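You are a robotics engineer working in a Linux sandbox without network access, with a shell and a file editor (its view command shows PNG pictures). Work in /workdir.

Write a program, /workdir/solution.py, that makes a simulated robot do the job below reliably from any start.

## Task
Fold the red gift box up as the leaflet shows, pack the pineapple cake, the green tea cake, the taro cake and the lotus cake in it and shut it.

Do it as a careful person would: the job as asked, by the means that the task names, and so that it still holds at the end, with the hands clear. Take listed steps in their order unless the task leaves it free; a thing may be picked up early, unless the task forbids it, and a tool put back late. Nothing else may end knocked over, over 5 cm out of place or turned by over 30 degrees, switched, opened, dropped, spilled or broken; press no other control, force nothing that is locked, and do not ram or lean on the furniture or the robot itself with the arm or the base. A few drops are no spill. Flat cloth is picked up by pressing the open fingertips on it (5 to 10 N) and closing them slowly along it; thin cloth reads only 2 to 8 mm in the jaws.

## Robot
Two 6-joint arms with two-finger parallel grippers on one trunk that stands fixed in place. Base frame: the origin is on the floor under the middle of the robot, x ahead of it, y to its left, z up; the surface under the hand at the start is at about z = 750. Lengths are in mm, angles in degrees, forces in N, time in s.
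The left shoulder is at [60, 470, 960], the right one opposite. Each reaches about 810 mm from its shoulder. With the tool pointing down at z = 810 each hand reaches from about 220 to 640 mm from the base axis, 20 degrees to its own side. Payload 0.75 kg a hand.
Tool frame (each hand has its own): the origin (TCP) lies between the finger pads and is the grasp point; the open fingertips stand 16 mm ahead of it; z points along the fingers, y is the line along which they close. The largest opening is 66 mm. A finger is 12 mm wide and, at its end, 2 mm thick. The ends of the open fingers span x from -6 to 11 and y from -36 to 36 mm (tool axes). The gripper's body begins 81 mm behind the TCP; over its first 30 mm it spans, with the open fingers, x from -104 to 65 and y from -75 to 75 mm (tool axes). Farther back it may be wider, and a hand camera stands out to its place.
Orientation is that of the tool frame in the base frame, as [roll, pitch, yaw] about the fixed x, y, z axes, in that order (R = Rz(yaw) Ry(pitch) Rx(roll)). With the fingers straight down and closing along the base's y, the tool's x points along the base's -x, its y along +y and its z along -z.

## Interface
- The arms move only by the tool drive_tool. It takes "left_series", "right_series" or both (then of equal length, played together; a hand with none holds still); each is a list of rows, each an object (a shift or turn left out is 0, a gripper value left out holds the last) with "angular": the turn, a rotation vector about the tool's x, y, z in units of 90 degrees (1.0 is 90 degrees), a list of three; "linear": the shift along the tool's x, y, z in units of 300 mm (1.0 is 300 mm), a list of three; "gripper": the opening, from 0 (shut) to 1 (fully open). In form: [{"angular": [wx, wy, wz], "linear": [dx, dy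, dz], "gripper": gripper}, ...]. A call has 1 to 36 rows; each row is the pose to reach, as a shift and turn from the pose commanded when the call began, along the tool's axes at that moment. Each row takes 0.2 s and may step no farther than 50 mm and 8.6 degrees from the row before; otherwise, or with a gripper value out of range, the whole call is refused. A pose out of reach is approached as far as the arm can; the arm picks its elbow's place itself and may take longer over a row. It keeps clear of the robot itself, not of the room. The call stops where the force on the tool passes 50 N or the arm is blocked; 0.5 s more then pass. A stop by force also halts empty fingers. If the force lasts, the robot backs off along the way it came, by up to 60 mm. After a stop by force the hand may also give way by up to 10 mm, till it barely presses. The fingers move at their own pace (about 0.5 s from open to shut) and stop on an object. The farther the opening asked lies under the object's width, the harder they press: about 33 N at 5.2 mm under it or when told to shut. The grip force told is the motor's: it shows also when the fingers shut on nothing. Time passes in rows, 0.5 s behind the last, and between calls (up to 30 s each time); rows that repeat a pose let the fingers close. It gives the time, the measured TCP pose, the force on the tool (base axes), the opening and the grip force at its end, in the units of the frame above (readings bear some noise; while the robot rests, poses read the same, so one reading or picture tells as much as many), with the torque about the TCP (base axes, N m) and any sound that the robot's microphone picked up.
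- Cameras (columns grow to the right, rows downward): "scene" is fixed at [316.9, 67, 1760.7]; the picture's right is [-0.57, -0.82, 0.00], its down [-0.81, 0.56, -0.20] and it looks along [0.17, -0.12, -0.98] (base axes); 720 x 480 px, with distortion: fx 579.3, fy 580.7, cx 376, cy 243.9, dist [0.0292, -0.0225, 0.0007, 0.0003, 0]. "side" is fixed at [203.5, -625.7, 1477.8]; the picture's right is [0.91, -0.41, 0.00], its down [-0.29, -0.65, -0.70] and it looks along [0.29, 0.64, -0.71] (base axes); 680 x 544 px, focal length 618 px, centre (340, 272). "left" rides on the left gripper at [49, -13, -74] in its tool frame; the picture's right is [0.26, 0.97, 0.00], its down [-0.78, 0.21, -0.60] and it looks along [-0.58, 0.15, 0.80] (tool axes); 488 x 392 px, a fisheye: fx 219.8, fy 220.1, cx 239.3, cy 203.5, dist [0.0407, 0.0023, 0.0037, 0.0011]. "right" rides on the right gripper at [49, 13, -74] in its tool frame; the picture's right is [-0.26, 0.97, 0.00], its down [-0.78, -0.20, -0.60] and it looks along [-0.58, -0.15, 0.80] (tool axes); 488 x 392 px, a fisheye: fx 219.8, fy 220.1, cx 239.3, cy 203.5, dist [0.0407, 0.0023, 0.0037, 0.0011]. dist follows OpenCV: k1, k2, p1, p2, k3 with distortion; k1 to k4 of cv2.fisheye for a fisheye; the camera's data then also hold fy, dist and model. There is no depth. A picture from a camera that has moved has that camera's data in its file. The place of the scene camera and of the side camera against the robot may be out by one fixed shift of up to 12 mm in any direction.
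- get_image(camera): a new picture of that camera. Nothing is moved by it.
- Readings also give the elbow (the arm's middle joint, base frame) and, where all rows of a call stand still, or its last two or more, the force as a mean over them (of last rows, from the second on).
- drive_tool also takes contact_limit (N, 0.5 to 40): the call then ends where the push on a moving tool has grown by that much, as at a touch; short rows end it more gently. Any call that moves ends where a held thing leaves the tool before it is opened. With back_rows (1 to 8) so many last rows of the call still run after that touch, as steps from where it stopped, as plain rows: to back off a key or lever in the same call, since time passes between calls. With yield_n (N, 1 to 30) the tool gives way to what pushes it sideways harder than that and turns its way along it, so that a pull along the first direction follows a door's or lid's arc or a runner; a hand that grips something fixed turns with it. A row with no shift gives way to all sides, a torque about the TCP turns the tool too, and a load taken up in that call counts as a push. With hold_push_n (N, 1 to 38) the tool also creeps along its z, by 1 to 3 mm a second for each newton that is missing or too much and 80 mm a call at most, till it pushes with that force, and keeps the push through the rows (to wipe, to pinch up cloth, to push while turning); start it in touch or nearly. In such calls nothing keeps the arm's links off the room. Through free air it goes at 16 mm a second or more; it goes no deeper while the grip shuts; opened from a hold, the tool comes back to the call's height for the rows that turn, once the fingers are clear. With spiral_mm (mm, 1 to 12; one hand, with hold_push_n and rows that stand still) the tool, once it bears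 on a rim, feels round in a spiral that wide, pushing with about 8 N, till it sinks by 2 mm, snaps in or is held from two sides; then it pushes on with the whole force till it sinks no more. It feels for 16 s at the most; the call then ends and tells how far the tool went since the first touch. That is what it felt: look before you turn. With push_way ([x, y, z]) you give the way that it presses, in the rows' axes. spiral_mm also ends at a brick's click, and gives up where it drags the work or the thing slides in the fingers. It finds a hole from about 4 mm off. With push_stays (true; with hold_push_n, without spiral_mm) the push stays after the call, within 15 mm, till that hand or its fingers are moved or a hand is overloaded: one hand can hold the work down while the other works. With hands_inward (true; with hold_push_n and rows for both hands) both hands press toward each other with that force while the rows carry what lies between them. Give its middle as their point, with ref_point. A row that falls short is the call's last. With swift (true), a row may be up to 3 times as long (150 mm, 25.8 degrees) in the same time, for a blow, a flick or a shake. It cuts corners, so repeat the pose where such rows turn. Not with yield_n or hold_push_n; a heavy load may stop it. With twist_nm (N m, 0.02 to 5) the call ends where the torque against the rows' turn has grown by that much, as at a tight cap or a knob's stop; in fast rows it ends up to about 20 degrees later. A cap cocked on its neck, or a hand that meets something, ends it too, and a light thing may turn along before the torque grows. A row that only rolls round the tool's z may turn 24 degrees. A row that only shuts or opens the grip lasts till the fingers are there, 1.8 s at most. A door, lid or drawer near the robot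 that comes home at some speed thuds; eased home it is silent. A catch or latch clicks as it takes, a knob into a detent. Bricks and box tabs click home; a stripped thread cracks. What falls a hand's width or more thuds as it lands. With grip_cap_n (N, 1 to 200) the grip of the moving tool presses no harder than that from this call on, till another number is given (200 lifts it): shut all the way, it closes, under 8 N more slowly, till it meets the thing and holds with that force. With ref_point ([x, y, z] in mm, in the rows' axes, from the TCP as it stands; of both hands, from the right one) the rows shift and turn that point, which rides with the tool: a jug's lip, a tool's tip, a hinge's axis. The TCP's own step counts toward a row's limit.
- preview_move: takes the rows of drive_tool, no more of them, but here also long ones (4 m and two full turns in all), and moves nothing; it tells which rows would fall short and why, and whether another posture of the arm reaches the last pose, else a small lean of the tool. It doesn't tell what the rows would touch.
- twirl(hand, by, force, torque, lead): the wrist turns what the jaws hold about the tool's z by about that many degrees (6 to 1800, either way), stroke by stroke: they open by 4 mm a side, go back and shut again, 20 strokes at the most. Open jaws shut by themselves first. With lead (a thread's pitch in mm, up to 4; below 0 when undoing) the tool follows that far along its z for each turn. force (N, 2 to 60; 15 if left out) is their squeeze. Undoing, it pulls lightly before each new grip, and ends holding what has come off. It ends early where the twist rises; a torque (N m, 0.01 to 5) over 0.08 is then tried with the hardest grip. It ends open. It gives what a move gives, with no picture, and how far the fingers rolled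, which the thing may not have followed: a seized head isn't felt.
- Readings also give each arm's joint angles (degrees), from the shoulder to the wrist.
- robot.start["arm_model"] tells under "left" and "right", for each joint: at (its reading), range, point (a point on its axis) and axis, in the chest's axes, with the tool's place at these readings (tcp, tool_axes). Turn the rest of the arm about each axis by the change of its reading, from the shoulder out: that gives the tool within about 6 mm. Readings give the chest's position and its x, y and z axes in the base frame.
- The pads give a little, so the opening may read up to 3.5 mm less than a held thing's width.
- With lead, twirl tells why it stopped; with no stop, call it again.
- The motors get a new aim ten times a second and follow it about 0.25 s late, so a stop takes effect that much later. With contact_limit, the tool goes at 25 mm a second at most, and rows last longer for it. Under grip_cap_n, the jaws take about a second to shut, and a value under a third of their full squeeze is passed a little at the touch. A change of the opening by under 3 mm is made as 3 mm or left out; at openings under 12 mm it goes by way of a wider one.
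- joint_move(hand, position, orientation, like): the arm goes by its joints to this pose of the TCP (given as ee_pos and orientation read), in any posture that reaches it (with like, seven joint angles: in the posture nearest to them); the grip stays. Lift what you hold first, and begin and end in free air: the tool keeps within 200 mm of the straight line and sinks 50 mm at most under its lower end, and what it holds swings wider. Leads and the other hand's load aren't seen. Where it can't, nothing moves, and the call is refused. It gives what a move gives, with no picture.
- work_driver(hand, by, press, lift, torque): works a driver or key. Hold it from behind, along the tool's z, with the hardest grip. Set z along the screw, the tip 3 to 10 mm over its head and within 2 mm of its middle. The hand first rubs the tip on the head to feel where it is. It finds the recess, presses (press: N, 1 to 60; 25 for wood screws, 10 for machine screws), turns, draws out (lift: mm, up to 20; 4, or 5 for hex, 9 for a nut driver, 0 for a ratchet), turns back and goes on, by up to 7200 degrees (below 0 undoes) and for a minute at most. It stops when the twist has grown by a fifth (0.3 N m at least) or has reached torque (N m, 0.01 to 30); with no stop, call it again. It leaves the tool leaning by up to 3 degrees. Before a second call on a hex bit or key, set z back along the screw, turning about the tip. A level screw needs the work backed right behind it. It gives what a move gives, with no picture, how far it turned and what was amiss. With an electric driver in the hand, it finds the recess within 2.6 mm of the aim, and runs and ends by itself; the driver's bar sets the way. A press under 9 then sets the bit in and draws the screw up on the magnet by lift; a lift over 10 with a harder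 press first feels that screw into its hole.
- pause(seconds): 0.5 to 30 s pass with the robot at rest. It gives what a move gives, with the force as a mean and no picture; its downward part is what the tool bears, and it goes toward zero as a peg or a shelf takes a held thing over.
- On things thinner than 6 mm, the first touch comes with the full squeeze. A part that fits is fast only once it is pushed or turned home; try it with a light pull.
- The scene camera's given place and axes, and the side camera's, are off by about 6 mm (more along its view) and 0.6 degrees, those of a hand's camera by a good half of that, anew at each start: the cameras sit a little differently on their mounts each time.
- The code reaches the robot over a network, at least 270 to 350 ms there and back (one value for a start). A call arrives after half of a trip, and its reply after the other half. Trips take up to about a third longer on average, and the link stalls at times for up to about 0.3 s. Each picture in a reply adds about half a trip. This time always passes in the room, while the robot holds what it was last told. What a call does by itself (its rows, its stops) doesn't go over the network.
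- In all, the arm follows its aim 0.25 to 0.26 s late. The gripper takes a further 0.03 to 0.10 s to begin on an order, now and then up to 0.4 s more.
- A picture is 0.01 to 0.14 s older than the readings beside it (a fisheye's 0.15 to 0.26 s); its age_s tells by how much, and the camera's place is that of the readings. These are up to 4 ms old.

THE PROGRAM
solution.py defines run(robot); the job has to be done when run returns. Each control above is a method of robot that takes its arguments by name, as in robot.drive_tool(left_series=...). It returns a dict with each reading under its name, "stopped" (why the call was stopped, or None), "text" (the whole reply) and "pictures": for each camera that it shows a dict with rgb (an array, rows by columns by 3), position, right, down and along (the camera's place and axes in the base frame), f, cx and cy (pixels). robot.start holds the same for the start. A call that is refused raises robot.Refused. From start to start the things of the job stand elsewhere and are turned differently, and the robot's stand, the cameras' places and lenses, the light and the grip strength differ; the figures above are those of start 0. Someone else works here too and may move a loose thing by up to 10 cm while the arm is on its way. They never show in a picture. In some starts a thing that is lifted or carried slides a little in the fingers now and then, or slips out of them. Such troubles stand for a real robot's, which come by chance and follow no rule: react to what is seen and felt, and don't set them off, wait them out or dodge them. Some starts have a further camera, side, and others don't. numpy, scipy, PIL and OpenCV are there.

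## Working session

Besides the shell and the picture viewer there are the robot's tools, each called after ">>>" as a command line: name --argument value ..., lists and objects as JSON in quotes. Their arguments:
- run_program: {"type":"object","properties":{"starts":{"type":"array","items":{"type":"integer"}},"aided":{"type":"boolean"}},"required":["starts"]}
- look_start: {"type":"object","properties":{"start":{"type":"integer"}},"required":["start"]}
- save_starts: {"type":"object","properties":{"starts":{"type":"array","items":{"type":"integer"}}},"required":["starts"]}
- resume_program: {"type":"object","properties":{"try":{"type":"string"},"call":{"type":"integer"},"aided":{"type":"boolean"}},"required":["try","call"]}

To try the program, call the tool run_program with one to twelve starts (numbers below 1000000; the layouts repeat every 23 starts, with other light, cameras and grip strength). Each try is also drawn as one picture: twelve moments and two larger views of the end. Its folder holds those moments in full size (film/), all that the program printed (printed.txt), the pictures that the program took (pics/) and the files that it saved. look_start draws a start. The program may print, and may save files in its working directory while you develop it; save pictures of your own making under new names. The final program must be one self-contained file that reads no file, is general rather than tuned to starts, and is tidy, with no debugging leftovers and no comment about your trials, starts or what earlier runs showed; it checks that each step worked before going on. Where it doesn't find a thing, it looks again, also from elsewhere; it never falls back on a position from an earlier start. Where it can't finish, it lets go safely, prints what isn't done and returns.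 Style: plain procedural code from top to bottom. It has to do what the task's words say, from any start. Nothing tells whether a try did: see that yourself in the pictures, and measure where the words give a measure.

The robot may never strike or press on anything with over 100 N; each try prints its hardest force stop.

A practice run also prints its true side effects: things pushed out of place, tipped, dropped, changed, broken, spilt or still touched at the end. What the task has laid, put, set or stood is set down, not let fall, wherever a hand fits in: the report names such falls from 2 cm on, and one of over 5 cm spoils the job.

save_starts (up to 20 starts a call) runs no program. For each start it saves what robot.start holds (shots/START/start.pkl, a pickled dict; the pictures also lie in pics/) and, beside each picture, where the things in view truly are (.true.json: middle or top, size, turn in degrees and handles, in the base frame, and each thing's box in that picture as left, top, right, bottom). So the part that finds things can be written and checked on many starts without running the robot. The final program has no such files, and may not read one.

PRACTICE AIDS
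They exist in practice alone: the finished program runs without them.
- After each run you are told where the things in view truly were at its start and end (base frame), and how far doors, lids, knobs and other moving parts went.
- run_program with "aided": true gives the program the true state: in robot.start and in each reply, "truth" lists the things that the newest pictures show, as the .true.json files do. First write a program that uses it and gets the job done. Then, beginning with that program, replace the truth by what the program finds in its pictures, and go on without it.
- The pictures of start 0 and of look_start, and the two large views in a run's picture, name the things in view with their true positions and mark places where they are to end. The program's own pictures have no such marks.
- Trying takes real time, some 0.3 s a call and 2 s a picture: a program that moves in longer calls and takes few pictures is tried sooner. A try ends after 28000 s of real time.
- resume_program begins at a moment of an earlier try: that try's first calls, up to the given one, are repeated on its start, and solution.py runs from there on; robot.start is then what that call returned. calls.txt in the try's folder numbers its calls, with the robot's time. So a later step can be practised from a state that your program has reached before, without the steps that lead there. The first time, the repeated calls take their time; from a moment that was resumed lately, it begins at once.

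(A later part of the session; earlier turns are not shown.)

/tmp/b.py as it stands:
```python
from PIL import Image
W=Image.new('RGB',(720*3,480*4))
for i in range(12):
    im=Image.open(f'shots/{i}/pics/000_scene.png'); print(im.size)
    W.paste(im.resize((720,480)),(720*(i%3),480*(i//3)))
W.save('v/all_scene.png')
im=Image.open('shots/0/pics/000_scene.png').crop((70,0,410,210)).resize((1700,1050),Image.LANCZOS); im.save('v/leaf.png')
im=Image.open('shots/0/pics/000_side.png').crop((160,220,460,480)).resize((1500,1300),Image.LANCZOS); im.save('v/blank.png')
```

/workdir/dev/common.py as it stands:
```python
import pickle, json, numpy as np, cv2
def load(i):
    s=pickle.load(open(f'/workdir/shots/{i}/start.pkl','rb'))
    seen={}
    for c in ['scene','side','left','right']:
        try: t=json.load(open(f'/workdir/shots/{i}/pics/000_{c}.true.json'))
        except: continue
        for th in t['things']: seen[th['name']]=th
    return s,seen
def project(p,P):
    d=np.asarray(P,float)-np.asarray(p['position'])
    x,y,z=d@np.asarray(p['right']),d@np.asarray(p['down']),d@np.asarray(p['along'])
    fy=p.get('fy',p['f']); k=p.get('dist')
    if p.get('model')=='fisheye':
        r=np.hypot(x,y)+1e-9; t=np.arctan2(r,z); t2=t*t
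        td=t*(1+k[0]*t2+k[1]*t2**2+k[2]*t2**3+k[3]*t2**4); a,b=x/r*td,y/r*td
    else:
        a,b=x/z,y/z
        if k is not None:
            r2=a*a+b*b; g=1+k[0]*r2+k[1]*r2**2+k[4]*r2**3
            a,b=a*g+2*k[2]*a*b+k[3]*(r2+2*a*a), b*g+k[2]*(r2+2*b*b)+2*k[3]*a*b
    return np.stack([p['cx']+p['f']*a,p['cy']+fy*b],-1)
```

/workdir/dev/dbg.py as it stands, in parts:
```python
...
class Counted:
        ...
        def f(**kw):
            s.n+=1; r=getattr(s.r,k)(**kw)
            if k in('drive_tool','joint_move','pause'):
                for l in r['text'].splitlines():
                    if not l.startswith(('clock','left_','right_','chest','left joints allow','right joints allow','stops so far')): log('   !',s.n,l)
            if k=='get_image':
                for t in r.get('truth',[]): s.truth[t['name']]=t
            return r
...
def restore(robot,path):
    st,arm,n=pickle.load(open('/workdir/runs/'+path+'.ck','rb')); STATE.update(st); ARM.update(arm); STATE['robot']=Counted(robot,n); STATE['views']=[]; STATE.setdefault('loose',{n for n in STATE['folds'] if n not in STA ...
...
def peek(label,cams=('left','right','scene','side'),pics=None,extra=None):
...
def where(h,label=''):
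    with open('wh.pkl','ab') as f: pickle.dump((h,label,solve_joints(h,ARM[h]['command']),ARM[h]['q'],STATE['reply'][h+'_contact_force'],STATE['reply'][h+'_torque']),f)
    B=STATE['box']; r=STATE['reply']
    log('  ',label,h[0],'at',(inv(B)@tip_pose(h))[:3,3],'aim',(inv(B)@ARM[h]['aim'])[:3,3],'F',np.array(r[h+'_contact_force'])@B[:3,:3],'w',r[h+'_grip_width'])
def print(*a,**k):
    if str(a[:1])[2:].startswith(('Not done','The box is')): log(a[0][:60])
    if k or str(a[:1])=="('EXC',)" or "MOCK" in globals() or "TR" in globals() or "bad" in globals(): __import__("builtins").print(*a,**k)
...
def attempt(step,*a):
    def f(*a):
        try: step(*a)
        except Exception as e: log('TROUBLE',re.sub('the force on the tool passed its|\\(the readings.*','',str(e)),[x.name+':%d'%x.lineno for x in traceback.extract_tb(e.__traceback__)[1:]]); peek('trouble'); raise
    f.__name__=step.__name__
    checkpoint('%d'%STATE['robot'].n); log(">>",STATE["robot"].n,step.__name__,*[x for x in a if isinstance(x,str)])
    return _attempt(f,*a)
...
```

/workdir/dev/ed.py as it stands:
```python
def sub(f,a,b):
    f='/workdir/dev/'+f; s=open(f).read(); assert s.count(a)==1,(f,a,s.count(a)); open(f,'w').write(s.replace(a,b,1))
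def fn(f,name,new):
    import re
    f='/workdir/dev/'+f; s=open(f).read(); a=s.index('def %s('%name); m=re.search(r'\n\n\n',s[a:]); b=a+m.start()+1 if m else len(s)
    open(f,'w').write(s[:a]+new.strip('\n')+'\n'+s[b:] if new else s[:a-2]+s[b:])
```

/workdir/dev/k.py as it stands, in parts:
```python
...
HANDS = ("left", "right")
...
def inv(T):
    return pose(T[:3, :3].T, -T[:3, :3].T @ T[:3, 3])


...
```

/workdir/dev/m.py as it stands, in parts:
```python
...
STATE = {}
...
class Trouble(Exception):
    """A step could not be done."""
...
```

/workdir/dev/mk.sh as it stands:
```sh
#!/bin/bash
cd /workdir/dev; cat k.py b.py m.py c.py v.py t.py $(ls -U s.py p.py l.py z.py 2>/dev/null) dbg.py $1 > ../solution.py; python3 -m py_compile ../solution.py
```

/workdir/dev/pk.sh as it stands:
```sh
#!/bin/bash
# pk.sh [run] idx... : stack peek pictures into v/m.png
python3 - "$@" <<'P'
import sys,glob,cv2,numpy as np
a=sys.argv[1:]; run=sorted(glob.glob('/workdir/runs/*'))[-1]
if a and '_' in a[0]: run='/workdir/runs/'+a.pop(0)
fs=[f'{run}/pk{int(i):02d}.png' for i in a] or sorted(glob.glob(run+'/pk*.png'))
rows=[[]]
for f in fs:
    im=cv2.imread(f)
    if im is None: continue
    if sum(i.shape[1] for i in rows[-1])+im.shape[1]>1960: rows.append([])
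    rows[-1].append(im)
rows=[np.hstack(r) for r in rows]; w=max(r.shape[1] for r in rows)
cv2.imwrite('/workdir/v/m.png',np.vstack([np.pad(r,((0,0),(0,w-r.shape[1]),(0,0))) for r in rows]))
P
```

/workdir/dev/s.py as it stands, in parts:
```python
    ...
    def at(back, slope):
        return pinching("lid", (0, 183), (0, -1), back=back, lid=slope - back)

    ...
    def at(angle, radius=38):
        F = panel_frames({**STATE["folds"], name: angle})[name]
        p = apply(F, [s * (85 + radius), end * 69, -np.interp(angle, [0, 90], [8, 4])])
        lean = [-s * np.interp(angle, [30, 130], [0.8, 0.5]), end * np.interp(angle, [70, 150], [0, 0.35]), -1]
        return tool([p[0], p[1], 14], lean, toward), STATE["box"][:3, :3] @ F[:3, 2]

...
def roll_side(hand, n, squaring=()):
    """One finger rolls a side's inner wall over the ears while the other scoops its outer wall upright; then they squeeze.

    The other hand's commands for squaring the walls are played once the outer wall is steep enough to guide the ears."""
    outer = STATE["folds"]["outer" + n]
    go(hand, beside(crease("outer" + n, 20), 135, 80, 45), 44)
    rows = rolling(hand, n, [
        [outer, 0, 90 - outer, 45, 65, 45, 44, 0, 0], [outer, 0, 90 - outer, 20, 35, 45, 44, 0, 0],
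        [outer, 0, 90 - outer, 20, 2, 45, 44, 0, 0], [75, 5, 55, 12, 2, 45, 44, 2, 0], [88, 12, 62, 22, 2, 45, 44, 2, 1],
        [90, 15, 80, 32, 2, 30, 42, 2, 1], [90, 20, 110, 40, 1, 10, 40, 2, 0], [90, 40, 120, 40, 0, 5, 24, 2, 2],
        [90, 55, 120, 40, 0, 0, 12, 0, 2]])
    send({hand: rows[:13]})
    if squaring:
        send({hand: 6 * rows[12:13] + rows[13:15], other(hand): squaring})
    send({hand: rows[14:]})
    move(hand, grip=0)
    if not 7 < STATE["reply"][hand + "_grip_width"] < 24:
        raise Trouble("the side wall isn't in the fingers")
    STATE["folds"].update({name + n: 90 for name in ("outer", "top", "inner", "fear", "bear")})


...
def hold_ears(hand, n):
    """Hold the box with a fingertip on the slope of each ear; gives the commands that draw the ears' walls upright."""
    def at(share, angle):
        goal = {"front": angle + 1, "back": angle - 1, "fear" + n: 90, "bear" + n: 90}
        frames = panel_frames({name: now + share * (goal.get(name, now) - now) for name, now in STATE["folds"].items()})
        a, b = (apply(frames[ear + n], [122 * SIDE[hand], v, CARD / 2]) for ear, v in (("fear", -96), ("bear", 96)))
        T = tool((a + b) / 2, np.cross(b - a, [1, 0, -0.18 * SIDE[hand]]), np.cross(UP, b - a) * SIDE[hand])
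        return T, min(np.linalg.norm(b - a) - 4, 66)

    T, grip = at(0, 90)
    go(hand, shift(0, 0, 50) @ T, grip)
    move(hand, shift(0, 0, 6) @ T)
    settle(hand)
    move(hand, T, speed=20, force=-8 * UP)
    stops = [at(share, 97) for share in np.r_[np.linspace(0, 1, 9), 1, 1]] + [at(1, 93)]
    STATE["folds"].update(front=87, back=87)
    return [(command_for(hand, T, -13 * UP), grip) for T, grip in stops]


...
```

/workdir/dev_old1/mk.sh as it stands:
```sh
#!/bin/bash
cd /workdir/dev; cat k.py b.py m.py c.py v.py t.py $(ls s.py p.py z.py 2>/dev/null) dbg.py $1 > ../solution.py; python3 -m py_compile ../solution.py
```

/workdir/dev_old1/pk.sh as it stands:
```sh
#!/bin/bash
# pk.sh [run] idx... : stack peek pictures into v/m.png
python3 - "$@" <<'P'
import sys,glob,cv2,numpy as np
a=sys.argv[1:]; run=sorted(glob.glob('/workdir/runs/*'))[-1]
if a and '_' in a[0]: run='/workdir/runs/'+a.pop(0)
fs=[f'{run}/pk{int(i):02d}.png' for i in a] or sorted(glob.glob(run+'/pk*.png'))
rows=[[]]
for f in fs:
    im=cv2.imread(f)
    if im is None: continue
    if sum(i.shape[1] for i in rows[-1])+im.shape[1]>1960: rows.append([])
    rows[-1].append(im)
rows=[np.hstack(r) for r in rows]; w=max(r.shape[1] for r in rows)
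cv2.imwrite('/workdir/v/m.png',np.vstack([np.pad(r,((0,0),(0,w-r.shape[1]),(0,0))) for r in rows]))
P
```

>>> resume_program --try "097_start8" --call 315 --aided true

```text
start 8: the program ran to its end; ended at 716 s after 53 calls; force stops 1, the hardest at 50 N; side effects: none; picture: runs/100_start8/film.png
truly, at the start (base frame, mm): red gift box middle [376.0, -95.0, 750.0], turned -3.0 degrees; pineapple cake middle [340.0, 262.0, 760.0], turned 91.0 degrees; red gift box inside top [376.0, -91.0, 752.0], turned -3.0 degrees; green tea cake middle [547.0, 113.0, 760.0], turned 47.0 degrees; taro cake middle [385.0, -346.0, 760.0], turned -118.0 degrees; lotus cake middle [495.0, -254.0, 760.0], turned 103.0 degrees; red gift box lid middle [383.0, 64.0, 750.0], turned to -0.0 degrees (shut 90.0, open 0.0); red gift box left lid wing middle [287.0, 69.0, 750.0], turned to 0.0 degrees (shut 90.0, open 0.0); red gift box back wall middle [380.0, -15.0, 750.0], turned to -0.0 degrees (shut 90.0, open 0.0); red gift box tuck flap middle [386.0, 139.0, 750.0], turned to -0.0 degrees (shut 90.0, open 0.0); red gift box left back ear middle [271.0, -12.0, 750.0], turned to 0.0 degrees (shut 90.0, open 0.0); red gift box front wall middle [373.0, -176.0, 750.0], turned to 0.0 degrees (shut 90.0, open 0.0); red gift box right lid wing middle [479.0, 61.0, 750.0], turned to 0.0 degrees (shut 90.0, open 0.0); red gift box right front ear middle [481.0, -179.0, 750.0], turned to -0.0 degrees (shut 90.0, open 0.0); red gift box right back ear middle [488.0, -21.0, 750.0], turned to 0.0 degrees (shut 90.0, open 0.0); red gift box left front ear middle [264.0, -170.0, 750.0], turned to -0.0 degrees (shut 90.0, open 0.0)
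truly, at the end (base frame, mm): red gift box middle [405.0, 3.0, 750.0], turned 89.0 degrees; pineapple cake middle [341.0, 336.0, 760.0], turned 91.0 degrees; red gift box inside top [401.0, 3.0, 752.0], turned 89.0 degrees; green tea cake middle [460.0, 338.0, 760.0], turned 47.0 degrees; taro cake middle [385.0, -346.0, 760.0], turned -118.0 degrees; lotus cake middle [348.0, -474.0, 760.0], turned 103.0 degrees; red gift box left inner wall middle [401.0, -171.0, 752.0], turned to -0.0 degrees (shut 90.0, open 0.0); red gift box right wall top middle [407.0, 123.0, 796.0], turned to 40.3 degrees (shut 90.0, open 0.0); red gift box right inner wall middle [406.0, 98.0, 806.0], turned to 71.8 degrees (shut 90.0, open 0.0); red gift box left wall top middle [402.0, -142.0, 751.0], turned to 0.0 degrees (shut 90.0, open 0.0); red gift box right lid wing middle [291.0, 101.0, 826.0], turned to 1.1 degrees (shut 90.0, open 0.0); red gift box left lid wing middle [287.0, -91.0, 826.0], turned to 1.2 degrees (shut 90.0, open 0.0); red gift box right outer wall middle [407.0, 108.0, 771.0], turned to 52.6 degrees (shut 90.0, open 0.0); red gift box right front ear middle [445.0, 92.0, 780.0], turned to 78.5 degrees (shut 90.0, open 0.0); red gift box left front ear middle [441.0, -87.0, 780.0], turned to 78.2 degrees (shut 90.0, open 0.0); red gift box right back ear middle [368.0, 91.0, 781.0], turned to 85.2 degrees (shut 90.0, open 0.0)
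truly, parts that move: red gift box lid turns from 90 (shut) to 0 (open) degrees: -0 at the start, -89.5 to 35.6 on the way, -45.9 at the end; red gift box left lid wing turns from 90 (shut) to 0 (open) degrees: 0 at the start, 0 to 1.2 on the way, 1.2 at the end; red gift box back wall turns from 90 (shut) to 0 (open) degrees: -0 at the start, -0 to 154.8 on the way, 73.8 at the end; red gift box tuck flap turns from 90 (shut) to 0 (open) degrees: -0 at the start, -1.5 to 0.9 on the way, -1.4 at the end; red gift box left back ear turns from 90 (shut) to 0 (open) degrees: 0 at the start, -39.4 to 159.6 on the way, 77 at the end; red gift box front wall turns from 90 (shut) to 0 (open) degrees: 0 at the start, 0 to 151 on the way, 75.2 at the end; red gift box right lid wing turns from 90 (shut) to 0 (open) degrees: 0 at the start, 0 to 1.2 on the way, 1.1 at the end; red gift box right front ear turns from 90 (shut) to 0 (open) degrees: -0 at the start, -38.7 to 154 on the way, 78.5 at the end
```

```bash
cd /workdir/runs; cat 100*/log.txt | cut -c1-170
```

```text
>> 315 work_side left +
    l at [114.7  21.4  55.5] aim [83.8 20.  18.8] F [2.2 3.8 1.3] w 43.7
#0 t: bear+=88 bear-=76 fear+=83 fear-=79 inner+=72 outer+=45 top+=40 | box 404 3 750 89 t0
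    l at [108.1  22.3  56.2] aim [83.8 20.  18.8] F [14.2 12.8 13.8] w 43.7
#1 t: outer+=49 | box 404 3 750 89 t0
    l at [80.7 22.4 69.1] aim [83.8 20.  18.8] F [ 5.1  6.  16.3] w 41.4
#2 t: bear+=89 fear+=89 outer+=85 | box 404 3 750 89 t0
    l at [73.3 22.4 68.7] aim [83.8 20.  18.8] F [4.9 5.3 9.8] w 42.6
#3 t: outer+=90 | box 404 3 750 89 t0
    l at [71.1 21.8 66.2] aim [83.8 20.  18.8] F [14.2 12.7 22.1] w 43.1
#4 t: fear+=93 | box 404 3 750 89 t0
    l at [69.5 21.6 62.8] aim [83.8 20.  18.8] F [17.9 18.2 27.2] w 41.2
#5 t: fear+=109 | box 404 3 750 89 t0
    l at [68.2 21.2 59.3] aim [83.8 20.  18.8] F [16.6 17.3 30.2] w 41.7
#6 t: bear+=109 | box 404 3 750 89 t0
    l at [69.9 21.  56.9] aim [83.8 20.  18.8] F [19.3 20.2 36.5] w 36.4
#7 t:  | box 404 3 750 89 t0
   ! 357 stopped in row 3 (left hand): the force on the tool passed its limit at 50 N (the readings are from after the stop); the commanded pose is now the measured one
TROUBLE stopped in row 3 (left hand):  limit at 50 N  ['work_side:1675', 'roll_side:1075', 'send:1863', 'send:1818', 'send:357']
#8 trouble: back=91 bear+=90 fear+=90 | box 405 3 750 89 t0
CHECKPOINT end call 368
```

```bash
cd /workdir/dev; ./pk.sh 100_start8 0 2 4 6
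```

```text
(no output)
```

View /workdir/v/m.png

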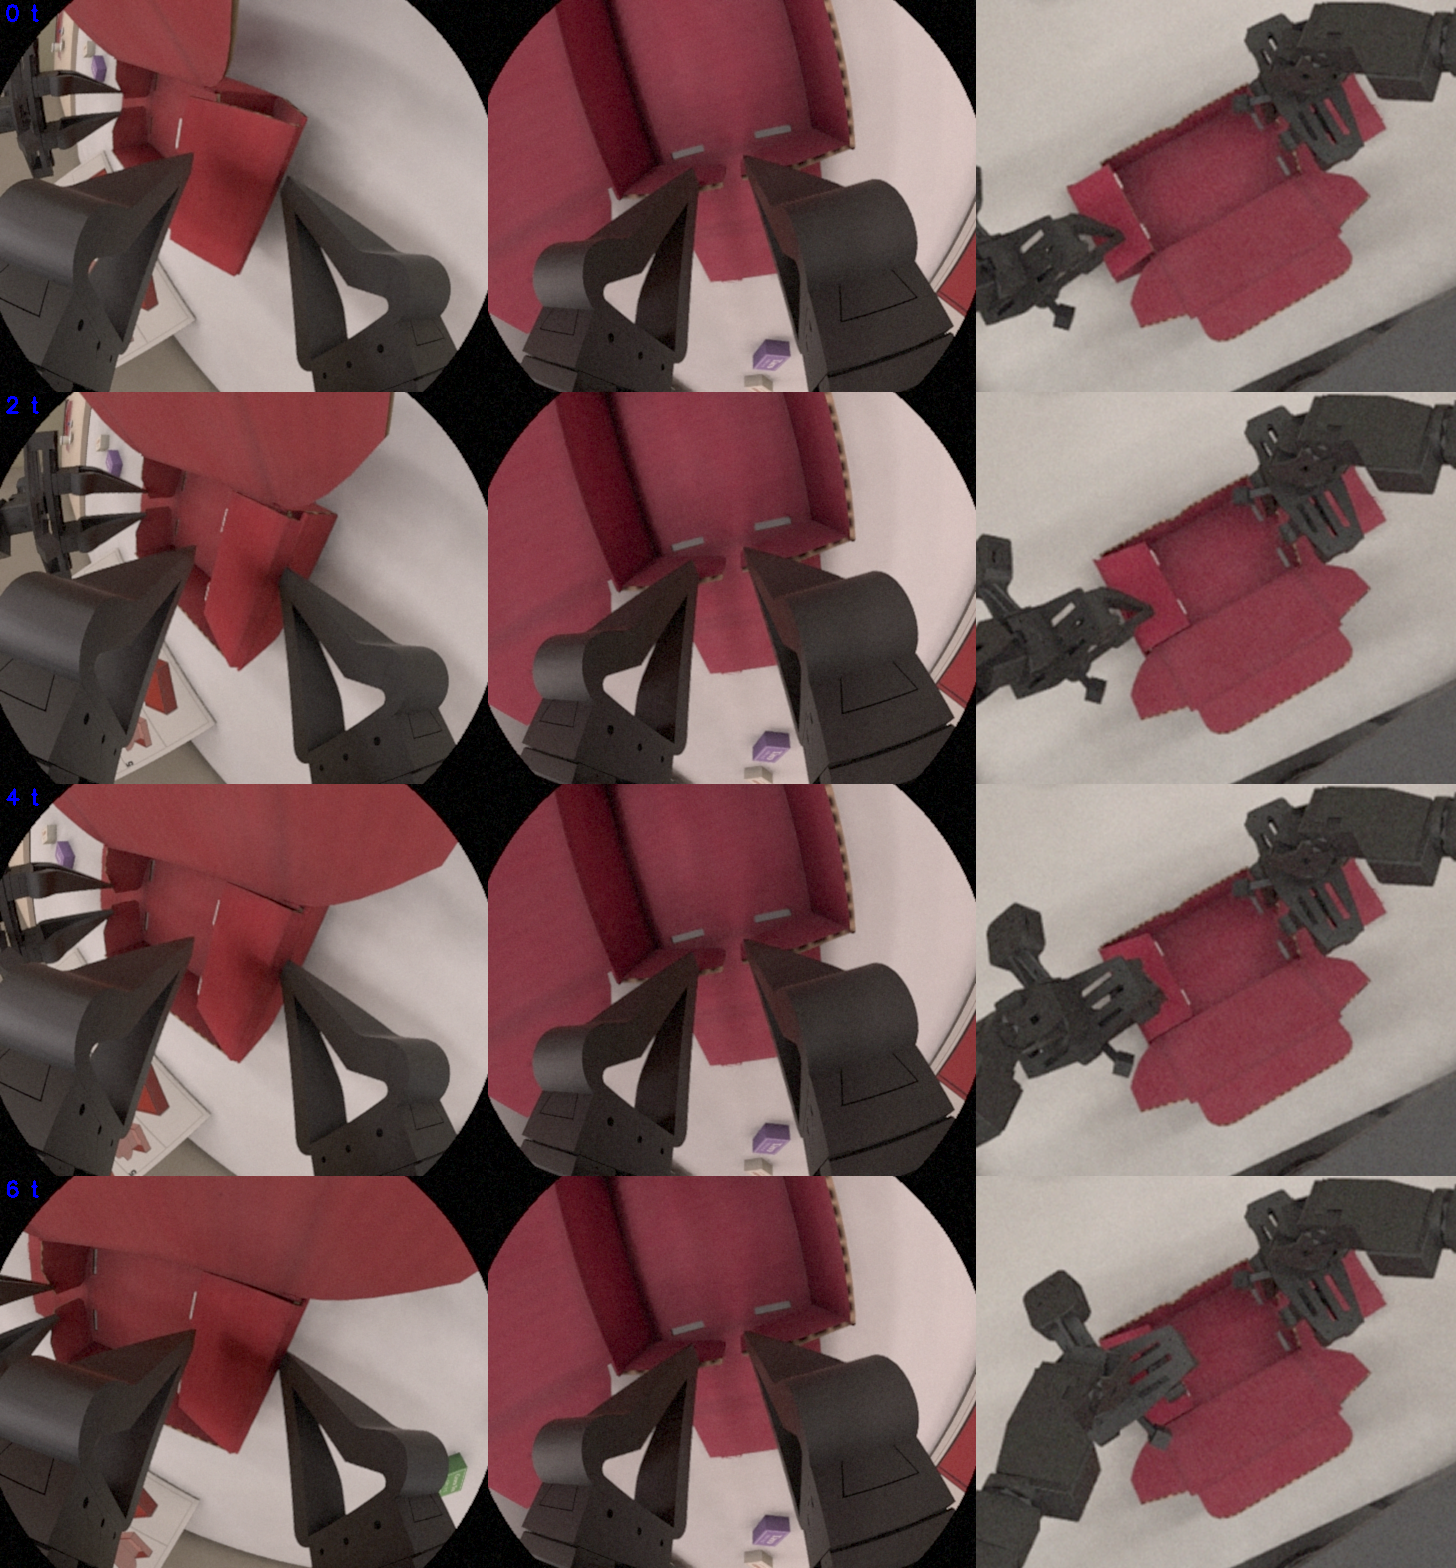

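```bash
cd /workdir/dev; python3 - <<'E'
from ed import *
sub('s.py','[75, 5, 55, 12, 2, 45, 44, 2, 0], [88, 12, 62, 22, 2, 45, 44, 2, 1]','[75, 5, 55, 12, 2, 52, 52, 2, 0], [88, 12, 62, 22, 2, 52, 50, 2, 1]')
E
cat > e30.py <<'E'
RUN='097_start8/252'
_s1=send
def main(robot):
    global send
    restore(robot,RUN)
    def send(c,**o):
        st=[f.name for f in traceback.extract_stack()]
        on='roll_side' in st and 'go' not in st and max(map(len,c.values()))>20
        STATE['talk']=5*on; STATE['cams']=('left','right','scene')
        _s1(c,**o)
        if 'tip_side' in st or ('roll_side' in st and 'move' in st): where(list(c)[0]); peek('s',STATE['cams'])
        if 'press_fold' in st: raise Trouble('x')
    attempt(work_side,'left','+')
E
./mk.sh e30.py
```

```text
(no output)
```

>>> resume_program --try "097_start8" --call 252 --aided true

```text
start 8: the program ran to its end; ended at 615 s after 82 calls; force stops 0; side effects: none; picture: runs/101_start8/film.png
truly, at the start (base frame, mm): red gift box middle [376.0, -95.0, 750.0], turned -3.0 degrees; pineapple cake middle [340.0, 262.0, 760.0], turned 91.0 degrees; red gift box inside top [376.0, -91.0, 752.0], turned -3.0 degrees; green tea cake middle [547.0, 113.0, 760.0], turned 47.0 degrees; taro cake middle [385.0, -346.0, 760.0], turned -118.0 degrees; lotus cake middle [495.0, -254.0, 760.0], turned 103.0 degrees; red gift box lid middle [383.0, 64.0, 750.0], turned to -0.0 degrees (shut 90.0, open 0.0); red gift box left lid wing middle [287.0, 69.0, 750.0], turned to 0.0 degrees (shut 90.0, open 0.0); red gift box back wall middle [380.0, -15.0, 750.0], turned to -0.0 degrees (shut 90.0, open 0.0); red gift box tuck flap middle [386.0, 139.0, 750.0], turned to -0.0 degrees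 (shut 90.0, open 0.0); red gift box left back ear middle [271.0, -12.0, 750.0], turned to 0.0 degrees (shut 90.0, open 0.0); red gift box front wall middle [373.0, -176.0, 750.0], turned to 0.0 degrees (shut 90.0, open 0.0); red gift box right lid wing middle [479.0, 61.0, 750.0], turned to 0.0 degrees (shut 90.0, open 0.0); red gift box right front ear middle [481.0, -179.0, 750.0], turned to -0.0 degrees (shut 90.0, open 0.0); red gift box right back ear middle [488.0, -21.0, 750.0], turned to 0.0 degrees (shut 90.0, open 0.0); red gift box left front ear middle [264.0, -170.0, 750.0], turned to -0.0 degrees (shut 90.0, open 0.0)
truly, at the end (base frame, mm): red gift box middle [469.0, 208.0, 750.0], turned 43.0 degrees; pineapple cake middle [341.0, 336.0, 760.0], turned 91.0 degrees; red gift box inside top [466.0, 211.0, 752.0], turned 43.0 degrees; green tea cake middle [460.0, 338.0, 760.0], turned 47.0 degrees; taro cake middle [385.0, -346.0, 760.0], turned -118.0 degrees; lotus cake middle [348.0, -474.0, 760.0], turned 103.0 degrees; red gift box tuck flap middle [338.0, 348.0, 845.0], turned to -1.4 degrees (shut 90.0, open 0.0); red gift box right lid wing middle [456.0, 363.0, 819.0], turned to 0.9 degrees (shut 90.0, open 0.0); red gift box lid middle [386.0, 297.0, 819.0], turned to -48.7 degrees (shut 90.0, open 0.0); red gift box right inner wall middle [541.0, 275.0, 808.0], turned to 72.5 degrees (shut 90.0, open 0.0); red gift box right back ear middle [505.0, 297.0, 782.0], turned to 85.1 degrees (shut 90.0, open 0.0); red gift box left lid wing middle [315.0, 232.0, 819.0], turned to 1.1 degrees (shut 90.0, open 0.0); red gift box right wall top middle [558.0, 291.0, 795.0], turned to 33.6 degrees (shut 90.0, open 0.0); red gift box back wall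 middle [426.0, 254.0, 775.0], turned to 69.7 degrees (shut 90.0, open 0.0); red gift box right outer wall middle [546.0, 280.0, 771.0], turned to 50.6 degrees (shut 90.0, open 0.0); red gift box right front ear middle [559.0, 242.0, 779.0], turned to 78.6 degrees (shut 90.0, open 0.0)
truly, parts that move: red gift box lid turns from 90 (shut) to 0 (open) degrees: -0 at the start, -89.5 to 35.6 on the way, -48.7 at the end; red gift box left lid wing turns from 90 (shut) to 0 (open) degrees: 0 at the start, 0 to 1.2 on the way, 1.1 at the end; red gift box back wall turns from 90 (shut) to 0 (open) degrees: -0 at the start, -0 to 154.8 on the way, 69.7 at the end; red gift box tuck flap turns from 90 (shut) to 0 (open) degrees: -0 at the start, -1.5 to 0.9 on the way, -1.4 at the end; red gift box left back ear turns from 90 (shut) to 0 (open) degrees: 0 at the start, -39.4 to 159.6 on the way, 75.3 at the end; red gift box front wall turns from 90 (shut) to 0 (open) degrees: 0 at the start, 0 to 151 on the way, 81.6 at the end; red gift box right lid wing turns from 90 (shut) to 0 (open) degrees: 0 at the start, 0 to 1.2 on the way, 0.9 at the end; red gift box right front ear turns from 90 (shut) to 0 (open) degrees: -0 at the start, -38.7 to 154 on the way, 78.6 at the end
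```

```bash
cd /workdir/runs; cat 101*/log.txt | sed 's/aim \[[^]]*\]//; s/| box.*//' | cut -c1-170
```

```text
>> 252 work_side left +
    l at [107.9  21.3  50.7]  F [2.  3.8 2.3] w 50.4
#0 t: bear+=87 bear-=76 fear+=89 fear-=80 inner+=31 outer+=84 top+=2 
    l at [87.8 19.8 50.1]  F [7.1 3.6 2.9] w 50.1
#1 t: bear+=91 inner+=53 outer+=91 top+=13 
    l at [77.4 17.5 53.9]  F [4.3 2.5 0.1] w 42.6
#2 t: inner+=65 top+=17 
    l at [74.6 16.7 43.2]  F [5.8 3.7 7.5] w 39.2
#3 t: back=73 bear+=93 fear+=96 inner+=85 top+=30 
    l at [76.5 16.4 31.2]  F [4.8 2.9 6.4] w 32.5
#4 t: fear-=82 inner+=107 top+=33 
    l at [78.1 16.6 29.6]  F [2.  3.8 9.3] w 23.8
#5 t: bear+=89 fear+=90 inner+=113 top+=36 
    l at [78.6 16.7 28.8]  F [ 2.5  2.3 11.3] w 22.4
#6 t: back=75 top+=38 
    l at [78.7 16.7 28.8]  F [2.8 2.7 9.6] w 22.4
#7 s: inner+=116 
>> w 22.4
    l at [81.9 17.9 27.4]  F [ 1.  -0.7  5.6] w 18.8
#8 s: back=77 top+=45 
    l at [82.6 20.9 29.2]  F [-6.8 -7.2 -3.4] w 17.4
#9 s: fear-=80 inner+=123 top+=41 
    l at [87.1 21.  27.9]  F [ 6.7  5.5 13.7] w 11.2
#10 s: back=80 top+=53 
    l at [89.2 21.1 27.1]  F [ 8.9  7.7 16.5] w 12.3
#11 s: inner+=121 top+=58 
    l at [90.1 21.1 26.5]  F [ 9.8  7.9 18.3] w 14.6
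#12 s: inner+=120 top+=60 
    l at [90.9 21.  26.4]  F [11.3  9.8 18. ] w 17.1
#13 s:  
    l at [86.9 19.1 28.7]  F [-5.5 -6.6 -4.4] w 8.1
#14 s:  
TROUBLE x ['work_side:1676', 'latch_side:1853', 'latch_side:1146', 'press_fold:1112', 'slide_box:1103', 'move:380', 'send:1865']
#15 trouble: back=81 fear-=78 front=92 lid=-46 
CHECKPOINT end call 334
```

```bash
cd /workdir/dev; cat > an18.py <<'E'
import pickle,sys,glob
exec(''.join(open(f+'.py').read() for f in 'kbmcvtsplz'))
np.set_printoptions(suppress=True,precision=2,linewidth=200)
ims=[]
for f in ('101_start8/pk00','101_start8/pk06'):
    pics,T,st,arms,_=pickle.load(open('/workdir/runs/'+f+'.pkl','rb'))
    B=st['box']
    for h in HANDS[1:]: print(h,(inv(B)@arms[h][0])[:3].T.ravel(),arms[h][2])
    print({n[13:]:t['now'] for n,t in T.items() if 'now' in t and ('ear' in n or 't wall' in n or 'k wall' in n)})
    ims.append(cv2.resize((255*(pics[1]['rgb'][60:280,90:400]/255)**.6).astype(np.uint8),None,fx=2.5,fy=2.5,interpolation=cv2.INTER_CUBIC))
cv2.imwrite('/workdir/v/m.png',np.hstack(ims)[...,::-1])
print(pickle.load(open('/workdir/runs/097_start8/252.ck','rb'))[0]['folds'])
E
python3 an18.py; grep "^#[5-9] \|^#10" /workdir/runs/097_start8/log.txt
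```

```text
right [  0.99  -0.01   0.17  -0.01  -1.    -0.05   0.17   0.05  -0.98 -89.35   0.17  41.83] 25.748517395424518
{'right wall top': 2.4, 'left front ear': 79.8, 'left back ear': 75.5, 'right back ear': 87.4, 'right front ear': 89.3, 'left wall top': 0.0}
right [  0.98  -0.     0.18   0.    -1.    -0.04   0.18   0.04  -0.98 -87.6    0.28  42.26] 25.748517395424518
{'right wall top': 37.9, 'right back ear': 89.3, 'left front ear': 82.0, 'left back ear': 75.9, 'right front ear': 89.5, 'left wall top': 0.0, 'back wall': 75.2}
{'floor': 0.0, 'front': np.float64(72.60583087025933), 'back': np.float64(66.86363004195532), 'lid': np.float64(-45.462490350702126), 'tuck': np.float64(-6.441948994662896), 'outer+': np.float64(42.412564883115046), 'top+': 0.0, 'inner+': np.float64(26.82674823098502), 'fear+': np.float64(83.36511985234883), 'bear+': np.float64(93.82665124416259), 'wing+': 0.0, 'outer-': 0.0, 'top-': 0.0, 'inner-': 0.0, 'fear-': np.float64(81.79265396186075), 'bear-': np.float64(88.58553741189255), 'wing-': 0.0}
#5 look: back=79 bear+=-34 bear-=-34 lid=-47 | box 377 -45 750 -1 t0
#6 look: bear+=-28 | box 410 4 750 89 t0
#7 look: bear+=85 fear+=78 | box 409 3 750 89 t0
#8 look: bear-=82 fear-=78 | box 409 4 750 89 t0
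#9 look: inner+=31 | box 409 3 750 89 t0
#10 look: inner+=26 outer+=42 | box 408 3 750 89 t0
```

View /workdir/v/m.png

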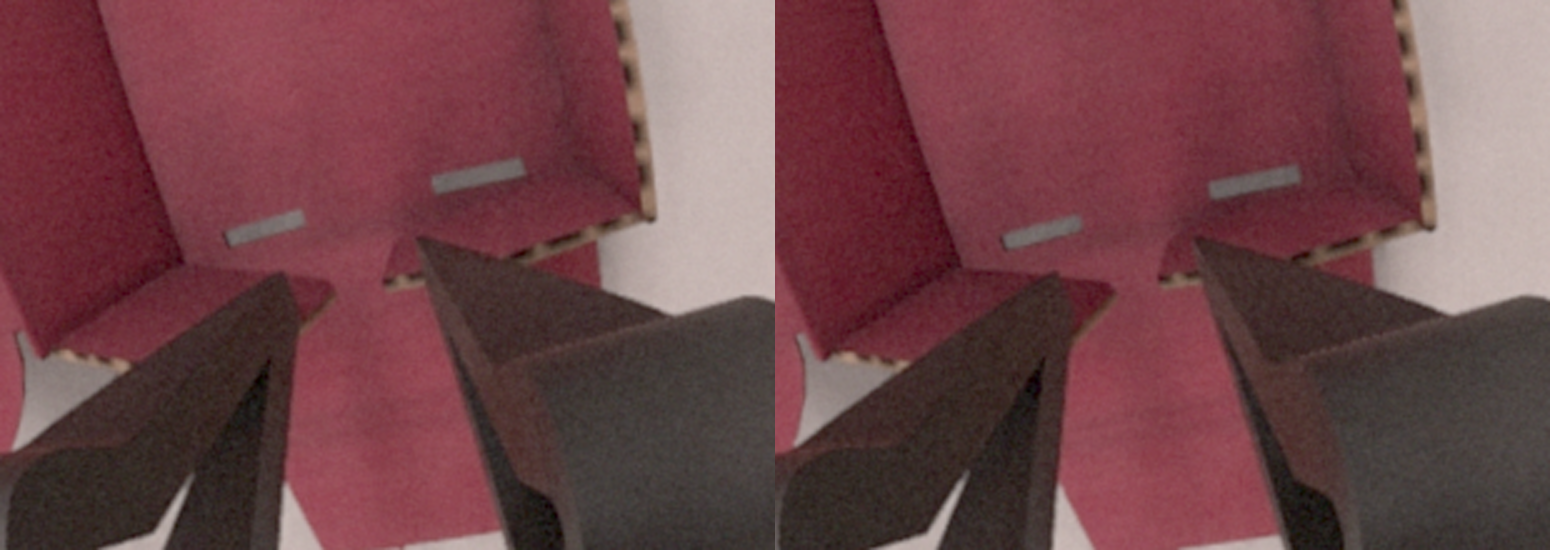

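```bash
cd /workdir/dev; cat > an19.py <<'E'
import pickle,sys,glob
exec(''.join(open(f+'.py').read() for f in 'kbmcvtsplz'))
np.set_printoptions(suppress=True,precision=0,linewidth=200)
N={'front':'front wall','back':'back wall','fear-':'left front ear','bear-':'left back ear','fear+':'right front ear','bear+':'right back ear'}
print(list(N))
for d in sorted(glob.glob('/workdir/runs/0[89]*')):
    last=None; seen={}
    for f in sorted(glob.glob(d+'/pk*.pkl'))[:24]:
        pics,T,st,arms,ex=pickle.load(open(f,'rb'))
        if not ex: continue
        F=st['folds']
        if F['outer+']>80: break
        seen.update({k:T['red gift box '+v]['now'] for k,v in N.items() if 'red gift box '+v in T})
        if F['outer+']>25 and F['bear-']>60:
            last=f; print(f[14:-4],np.array([F[k] for k in N]),np.array([seen.get(k,np.nan) for k in N])); break
E
python3 an19.py; cat v.py | sed -n '/^def update_box/,$p'; grep -n "^def " c.py v.py
```

```text
['front', 'back', 'fear-', 'bear-', 'fear+', 'bear+']
def update_box(pics, groups):
    """Fit the box where it should be; if it fits poorly there, search for it all round."""
    STATE["loose"].update(*map(str.split, groups))
    fit = fit_box(pics, STATE["box"], groups)
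    if fit[0] < 0.78:
        folds = STATE["folds"]
        starts = [climb(pics, climb(pics, STATE["box"] @ turn(2, yaw), folds, 48), folds, 24) for yaw in np.radians(range(0, 360, 30))]
        starts.sort(key=lambda T: -overlap(pics, T, folds))
        elsewhere = max((fit_box(pics, T, groups) for T in starts[:3]), key=FIRST)
        if elsewhere[0] > fit[0] + 0.02:
            fit = elsewhere
    STATE["box"], STATE["folds"] = fit[1:]
    return fit[0]
c.py:5:def snap(name):
c.py:12:def level(x, y, z, yaw):
c.py:16:def from_above(pic, image, z, cell):
c.py:23:def search_blank(pic, z):
c.py:41:def fit_view(pic, view, reaches):
c.py:60:def calibrate():
c.py:123:def survey():
v.py:3:def votes(pic):
v.py:15:def overlap(pics, box, folds):
v.py:29:def fit_edges(pics, box, folds, names):
v.py:65:def climb(pics, box, folds, step):
v.py:76:def fit_box(pics, box, groups):
v.py:92:def update_box(pics, groups):Traceback (most recent call last):
  File "/workdir/dev/an19.py", line 12, in <module>
    if F['outer+']>80: break
       ~^^^^^^^^^^
KeyError: 'outer+'
```

```bash
cd /workdir/dev; sed -i "s/if not ex: continue/if not ex or 'outer+' not in st['folds']: continue/" an19.py; python3 an19.py; sed -n '1,91p' v.py
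```

```text
['front', 'back', 'fear-', 'bear-', 'fear+', 'bear+']
084_start2/pk11 [20. 60. 90. 85. 92. 90.] [nan 69. 79. 84. 79. 48.]
086_start1/pk15 [72. 68. 83. 91. 83. 88.] [78. 80. 79. 84. 80. 84.]
086_start12/pk13 [71. 66. 81. 86. 82. 95.] [79. 79. 79. 83. 78. 85.]
086_start16/pk10 [75. 69. 78. 86. 81. 91.] [80. 79. 79. 83. 78. 85.]
086_start2/pk11 [68. 65. 82. 84. 80. 87.] [79. 80. 80. 82. 79. 85.]
087_start12/pk15 [71. 67. 81. 87. 83. 91.] [79. 79. 79. 83. 79. 84.]
087_start13/pk15 [67. 62. 82. 84. 83. 94.] [78. 79. 78. 83. 80. 85.]
087_start16/pk11 [73. 70. 82. 87. 81. 93.] [80. 80. 80. 83. 78. 86.]
094_start12/pk15 [72. 67. 81. 87. 81. 93.] [79. 79. 79. 84. 78. 85.]
094_start13/pk16 [67. 63. 82. 85. 83. 93.] [78. 79. 78. 82. 81. 85.]
094_start15/pk11 [75. 71. 83. 90. 82. 92.] [80. 80. 79. 84. 79. 86.]
094_start16/pk10 [74. 70. 78. 88. 82. 93.] [80. 79. 78. 83. 78. 85.]
095_start12/pk00 [72. 67. 81. 86. 82. 93.] [nan nan 79. 84. nan 85.]
096_start12/pk00 [72. 67. 81. 86. 82. 93.] [nan nan 79. 84. nan 85.]
097_start11/pk12 [77. 70. 83. 90. 83. 96.] [82. 80. 78. 84. 79. 84.]
097_start12/pk18 [72. 67. 80. 85. 83. 90.] [79. 79. 78. 83. 80. 83.]
097_start18/pk10 [72. 68. 82. 92. 79. 89.] [77. 79. 78. 82. 78. 84.]
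097_start3/pk11 [75. 69. 78. 82. 85. 87.] [80. 80. 78. 82. 80. 84.]
097_start5/pk11 [75. 68. 82. 88. 83. 90.] [80. 80. 79. 83. 79. 85.]
097_start8/pk10 [73. 67. 82. 89. 83. 94.] [79. 79. 78. 82. 78. 85.]


def votes(pic):
    """+1 where the picture shows red card, -1 where it shows the table, 0 elsewhere; at half size."""
    if "votes" not in pic:
        red, even = redness(pic)
        pic["votes"] = np.where(red > 0.22, 1, np.where(even[..., 1] > 0.5, -1, 0)).astype(np.float32)[::2, ::2]
    return pic["votes"]


OUTLINES = {name: np.vstack([np.linspace(a, b, 1 + int(np.linalg.norm(np.subtract(b, a)) / 30), endpoint=False)
                             for a, b in zip(panel[4], panel[4][1:] + panel[4][:1])]) for name, panel in PANELS.items()}


def overlap(pics, box, folds):
    """How well the model covers the red in the pictures, and no table."""
    frames = panel_frames(folds)
    points = np.vstack([apply(box @ frames[name], np.c_[P, np.full(len(P), CARD / 2)]) for name, P in OUTLINES.items()])
    cuts = np.cumsum([len(P) for P in OUTLINES.values()])[:-1]
    score = 0.0
    for pic in pics:
        mask = np.zeros(votes(pic).shape, np.uint8)
        for part in np.split(np.round(project(pic, apply(inv(pic["pose"]), points)) * 4).astype(np.int32), cuts):
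            cv2.fillPoly(mask, [part], 1, shift=3)
        score += votes(pic)[mask > 0].sum() / max((votes(pic) > 0).sum(), 1000)
    return score / len(pics)


def fit_edges(pics, box, folds, names):
    """Refine the box's place and the named folds on the card's outline."""
    folds = dict(folds)
    spread = np.r_[10, 10, 0.1, [8.0] * len(names)]
    for reach in (8, 5, 3):
        marks = []
        for pic in pics:
            panel, P, pixels, normals, _ = silhouette(pic, inv(pic["pose"]) @ box, folds)
            gap = find_edges(pic, pixels, normals, reach) if len(P) else np.zeros(0)
            seen = np.isfinite(gap)
            index = [list(PANELS).index(name) for name in panel[seen]]
            marks.append((pic, index, np.c_[P[seen], np.ones(seen.sum())], normals[seen], (pixels + normals * gap[:, None])[seen]))

        def misses(x):
            x = x * spread
            frames = np.array(list(panel_frames({**folds, **{n: folds[n] + d for n, d in zip(names, x[3:])}}).values()))
            return np.concatenate([np.sum((project(pic, np.einsum("nij,nj->ni", (inv(pic["pose"]) @ box @ level(x[0], x[1], 0, x[2]) @ frames)[index], P))
                                           - goal) * normals, 1) for pic, index, P, normals, goal in marks])

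        x = np.zeros(len(spread))
        first = misses(x)
        J = np.array([misses(step) - first for step in 1e-3 * np.eye(len(x))]).T / 1e-3
        for _ in range(6):
            weight = 1 / (1 + (4 * (first + J @ x) / reach) ** 2)
            firmness = 0.25 * J.T @ (J * weight[:, None]) + np.eye(len(x))
            x = -np.linalg.solve(firmness, 0.25 * J.T @ (weight * first))
        x = x * spread
        box = box @ level(x[0], x[1], 0, x[2])
        folds.update({n: folds[n] + d for n, d in zip(names, x[3:])})
    return box, folds


RANGES = {"front": (0, 108), "back": (0, 108), "lid": (-84, 96), "tuck": (-48, 108), "outer": (0, 96), "top": (0, 96),
          "inner": (0, 96), "fear": (-60, 108), "bear": (-60, 108), "wing": (-24, 108)}


def climb(pics, box, folds, step):
    """Shift and turn the model by steps for as long as it fits the better for it."""
    for _ in range(12):
        tries = [box] + [box @ level(x, y, 0, w / 150) for x, y, w in step * np.vstack([np.eye(3), -np.eye(3)])]
        best = np.argmax([overlap(pics, T, folds) for T in tries])
        if best == 0:
            break
        box = tries[best]
    return box


def fit_box(pics, box, groups):
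    """Bring the model into line with the pictures; each group names folds that are searched for together."""
    folds = dict(STATE["folds"])
    for step in (12, 6, 3):
        for names in map(str.split, groups):
            ranges = [np.arange(*RANGES[name.strip("+-")], 6.0 * len(names)) if step > 3 else folds[name] + np.arange(-6, 7, 3)
                      for name in names]
            old = [folds[name] for name in names]
            best = max(itertools.product(*ranges),
                       key=lambda new: overlap(pics, box, {**folds, **dict(zip(names, new))}) - 2e-5 * np.abs(np.subtract(new, old)).sum())
            folds.update(zip(names, best))
        box = climb(pics, box, folds, step)
    box, folds = fit_edges(pics, box, folds, sorted(STATE["loose"]))
    return overlap(pics, box, folds), box, folds
```

```bash
cd /workdir/dev; python3 - <<'E'
from ed import *
sub('s.py','''"back": angle - 1, "fear" + n: 90, "bear" + n: 90}''','''"back": angle - 1, "fear" + n: 84, "bear" + n: 84}''')
sub('s.py','''    T, grip = at(0, 90)
''','''    STATE["folds"].update({ear + n: min(STATE["folds"][ear + n] - 2, 81) for ear in ("fear", "bear")})
    T, grip = at(0, 90)
''')
E
./mk.sh e30.py
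```

```text
(no output)
```

>>> resume_program --try "097_start8" --call 252 --aided true

```text
start 8: the program ran to its end; ended at 595 s after 65 calls; force stops 0; side effects: none; picture: runs/102_start8/film.png
truly, at the start (base frame, mm): red gift box middle [376.0, -95.0, 750.0], turned -3.0 degrees; pineapple cake middle [340.0, 262.0, 760.0], turned 91.0 degrees; red gift box inside top [376.0, -91.0, 752.0], turned -3.0 degrees; green tea cake middle [547.0, 113.0, 760.0], turned 47.0 degrees; taro cake middle [385.0, -346.0, 760.0], turned -118.0 degrees; lotus cake middle [495.0, -254.0, 760.0], turned 103.0 degrees; red gift box lid middle [383.0, 64.0, 750.0], turned to -0.0 degrees (shut 90.0, open 0.0); red gift box left lid wing middle [287.0, 69.0, 750.0], turned to 0.0 degrees (shut 90.0, open 0.0); red gift box back wall middle [380.0, -15.0, 750.0], turned to -0.0 degrees (shut 90.0, open 0.0); red gift box tuck flap middle [386.0, 139.0, 750.0], turned to -0.0 degrees (shut 90.0, open 0.0); red gift box left back ear middle [271.0, -12.0, 750.0], turned to 0.0 degrees (shut 90.0, open 0.0); red gift box front wall middle [373.0, -176.0, 750.0], turned to 0.0 degrees (shut 90.0, open 0.0); red gift box right lid wing middle [479.0, 61.0, 750.0], turned to 0.0 degrees (shut 90.0, open 0.0); red gift box right front ear middle [481.0, -179.0, 750.0], turned to -0.0 degrees (shut 90.0, open 0.0); red gift box right back ear middle [488.0, -21.0, 750.0], turned to 0.0 degrees (shut 90.0, open 0.0); red gift box left front ear middle [264.0, -170.0, 750.0], turned to -0.0 degrees (shut 90.0, open 0.0)
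truly, at the end (base frame, mm): red gift box middle [408.0, 4.0, 750.0], turned 89.0 degrees; pineapple cake middle [341.0, 336.0, 760.0], turned 91.0 degrees; red gift box inside top [404.0, 4.0, 752.0], turned 89.0 degrees; green tea cake middle [460.0, 338.0, 760.0], turned 47.0 degrees; taro cake middle [385.0, -346.0, 760.0], turned -118.0 degrees; lotus cake middle [348.0, -474.0, 760.0], turned 103.0 degrees; red gift box right wall top middle [409.0, 89.0, 804.0], turned to 80.6 degrees (shut 90.0, open 0.0); red gift box right inner wall middle [408.0, 85.0, 778.0], turned to 98.5 degrees (shut 90.0, open 0.0); red gift box right outer wall middle [409.0, 92.0, 777.0], turned to 89.5 degrees (shut 90.0, open 0.0); red gift box right lid wing middle [317.0, 101.0, 841.0], turned to 1.1 degrees (shut 90.0, open 0.0); red gift box right back ear middle [378.0, 89.0, 775.0], turned to 89.5 degrees (shut 90.0, open 0.0); red gift box right front ear middle [440.0, 88.0, 776.0], turned to 89.5 degrees (shut 90.0, open 0.0); red gift box lid middle [316.0, 4.0, 840.0], turned to -46.5 degrees (shut 90.0, open 0.0); red gift box back wall middle [354.0, 4.0, 777.0], turned to 90.4 degrees (shut 90.0, open 0.0); red gift box front wall middle [463.0, 3.0, 776.0], turned to 87.4 degrees (shut 90.0, open 0.0); red gift box tuck flap middle [262.0, 5.0, 891.0], turned to -1.4 degrees (shut 90.0, open 0.0)
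truly, parts that move: red gift box lid turns from 90 (shut) to 0 (open) degrees: -0 at the start, -46.5 to -0 on the way, -46.5 at the end; red gift box left lid wing turns from 90 (shut) to 0 (open) degrees: 0 at the start, 0 to 1.2 on the way, 1.2 at the end; red gift box back wall turns from 90 (shut) to 0 (open) degrees: -0 at the start, -0 to 90.4 on the way, 90.4 at the end; red gift box tuck flap turns from 90 (shut) to 0 (open) degrees: -0 at the start, -1.4 to -0 on the way, -1.4 at the end; red gift box left back ear turns from 90 (shut) to 0 (open) degrees: 0 at the start, 0 to 85.5 on the way, 82.1 at the end; red gift box front wall turns from 90 (shut) to 0 (open) degrees: 0 at the start, 0 to 87.4 on the way, 87.4 at the end; red gift box right lid wing turns from 90 (shut) to 0 (open) degrees: 0 at the start, 0 to 1.2 on the way, 1.1 at the end; red gift box right front ear turns from 90 (shut) to 0 (open) degrees: -0 at the start, -0 to 91.6 on the way, 89.5 at the end
```

```bash
cd /workdir/runs; cat 102*/log.txt | sed 's/aim \[[^]]*\]//; s/| box.*//' | cut -c1-170
```

```text
>> 252 work_side left +
    l at [108.5  22.3  50.6]  F [3.2 3.2 3.4] w 50.4
#0 t: bear+=89 bear-=85 fear+=88 fear-=81 inner+=30 outer+=84 top+=2 
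    l at [87.5 20.1 50. ]  F [8.4 5.8 4.4] w 50.1
#1 t: fear+=92 inner+=55 outer+=91 top+=14 
    l at [77.9 17.8 52.7]  F [4.8 3.7 1.4] w 42.6
#2 t: bear+=93 inner+=65 top+=19 
    l at [74.3 17.1 40.5]  F [5.  3.9 4.2] w 39.5
#3 t: bear+=91 inner+=73 top+=44 
    l at [77.6 17.3 29.5]  F [3.7 3.3 5. ] w 31.6
#4 t: back=90 fear+=90 inner+=87 top+=58 
    l at [81.7 18.  22.6]  F [3.1 3.2 2.9] w 20.4
#5 t: inner+=101 outer+=89 top+=63 
    l at [84.2 18.4 20.9]  F [4.2 3.4 2.6] w 11.2
#6 t: inner+=114 
    l at [85.2 18.4 20.8]  F [4.6 1.8 3.8] w 8.4
#7 s: inner+=116 outer+=90 
>> w 8.4
    l at [85.9 18.3 20.3]  F [3.7 1.9 6.4] w 9.5
#8 s: inner+=107 top+=73 
    l at [85.3 19.1 21.2]  F [-5.9 -6.8 -2.8] w 8.4
#9 s: inner+=120 top+=60 
    l at [86.  19.4 20.1]  F [ 4.2  2.3 11.7] w 9.5
#10 s: inner+=106 top+=74 
   ! 304 heard: click, click
    l at [87.6 19.3 19.6]  F [ 6.3  4.9 13.9] w 13.2
#11 s: bear-=83 inner+=98 top+=82 
    l at [85.5 20.1 21.1]  F [-6.1 -6.  -2.7] w 40.3
#12 s: fear-=79 
CHECKPOINT end call 317
```

```bash
cd /workdir/dev; cat > e31.py <<'E'
def main(robot):
    restore(robot,'097_start8/315')
    for s in [(fold_side,'left','+'),(fold_side,'right','-'),(press_tops,),(pack_cakes,),(shut_lid,)]: attempt(*s)
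E
./mk.sh e31.py
```

```text
(no output)
```

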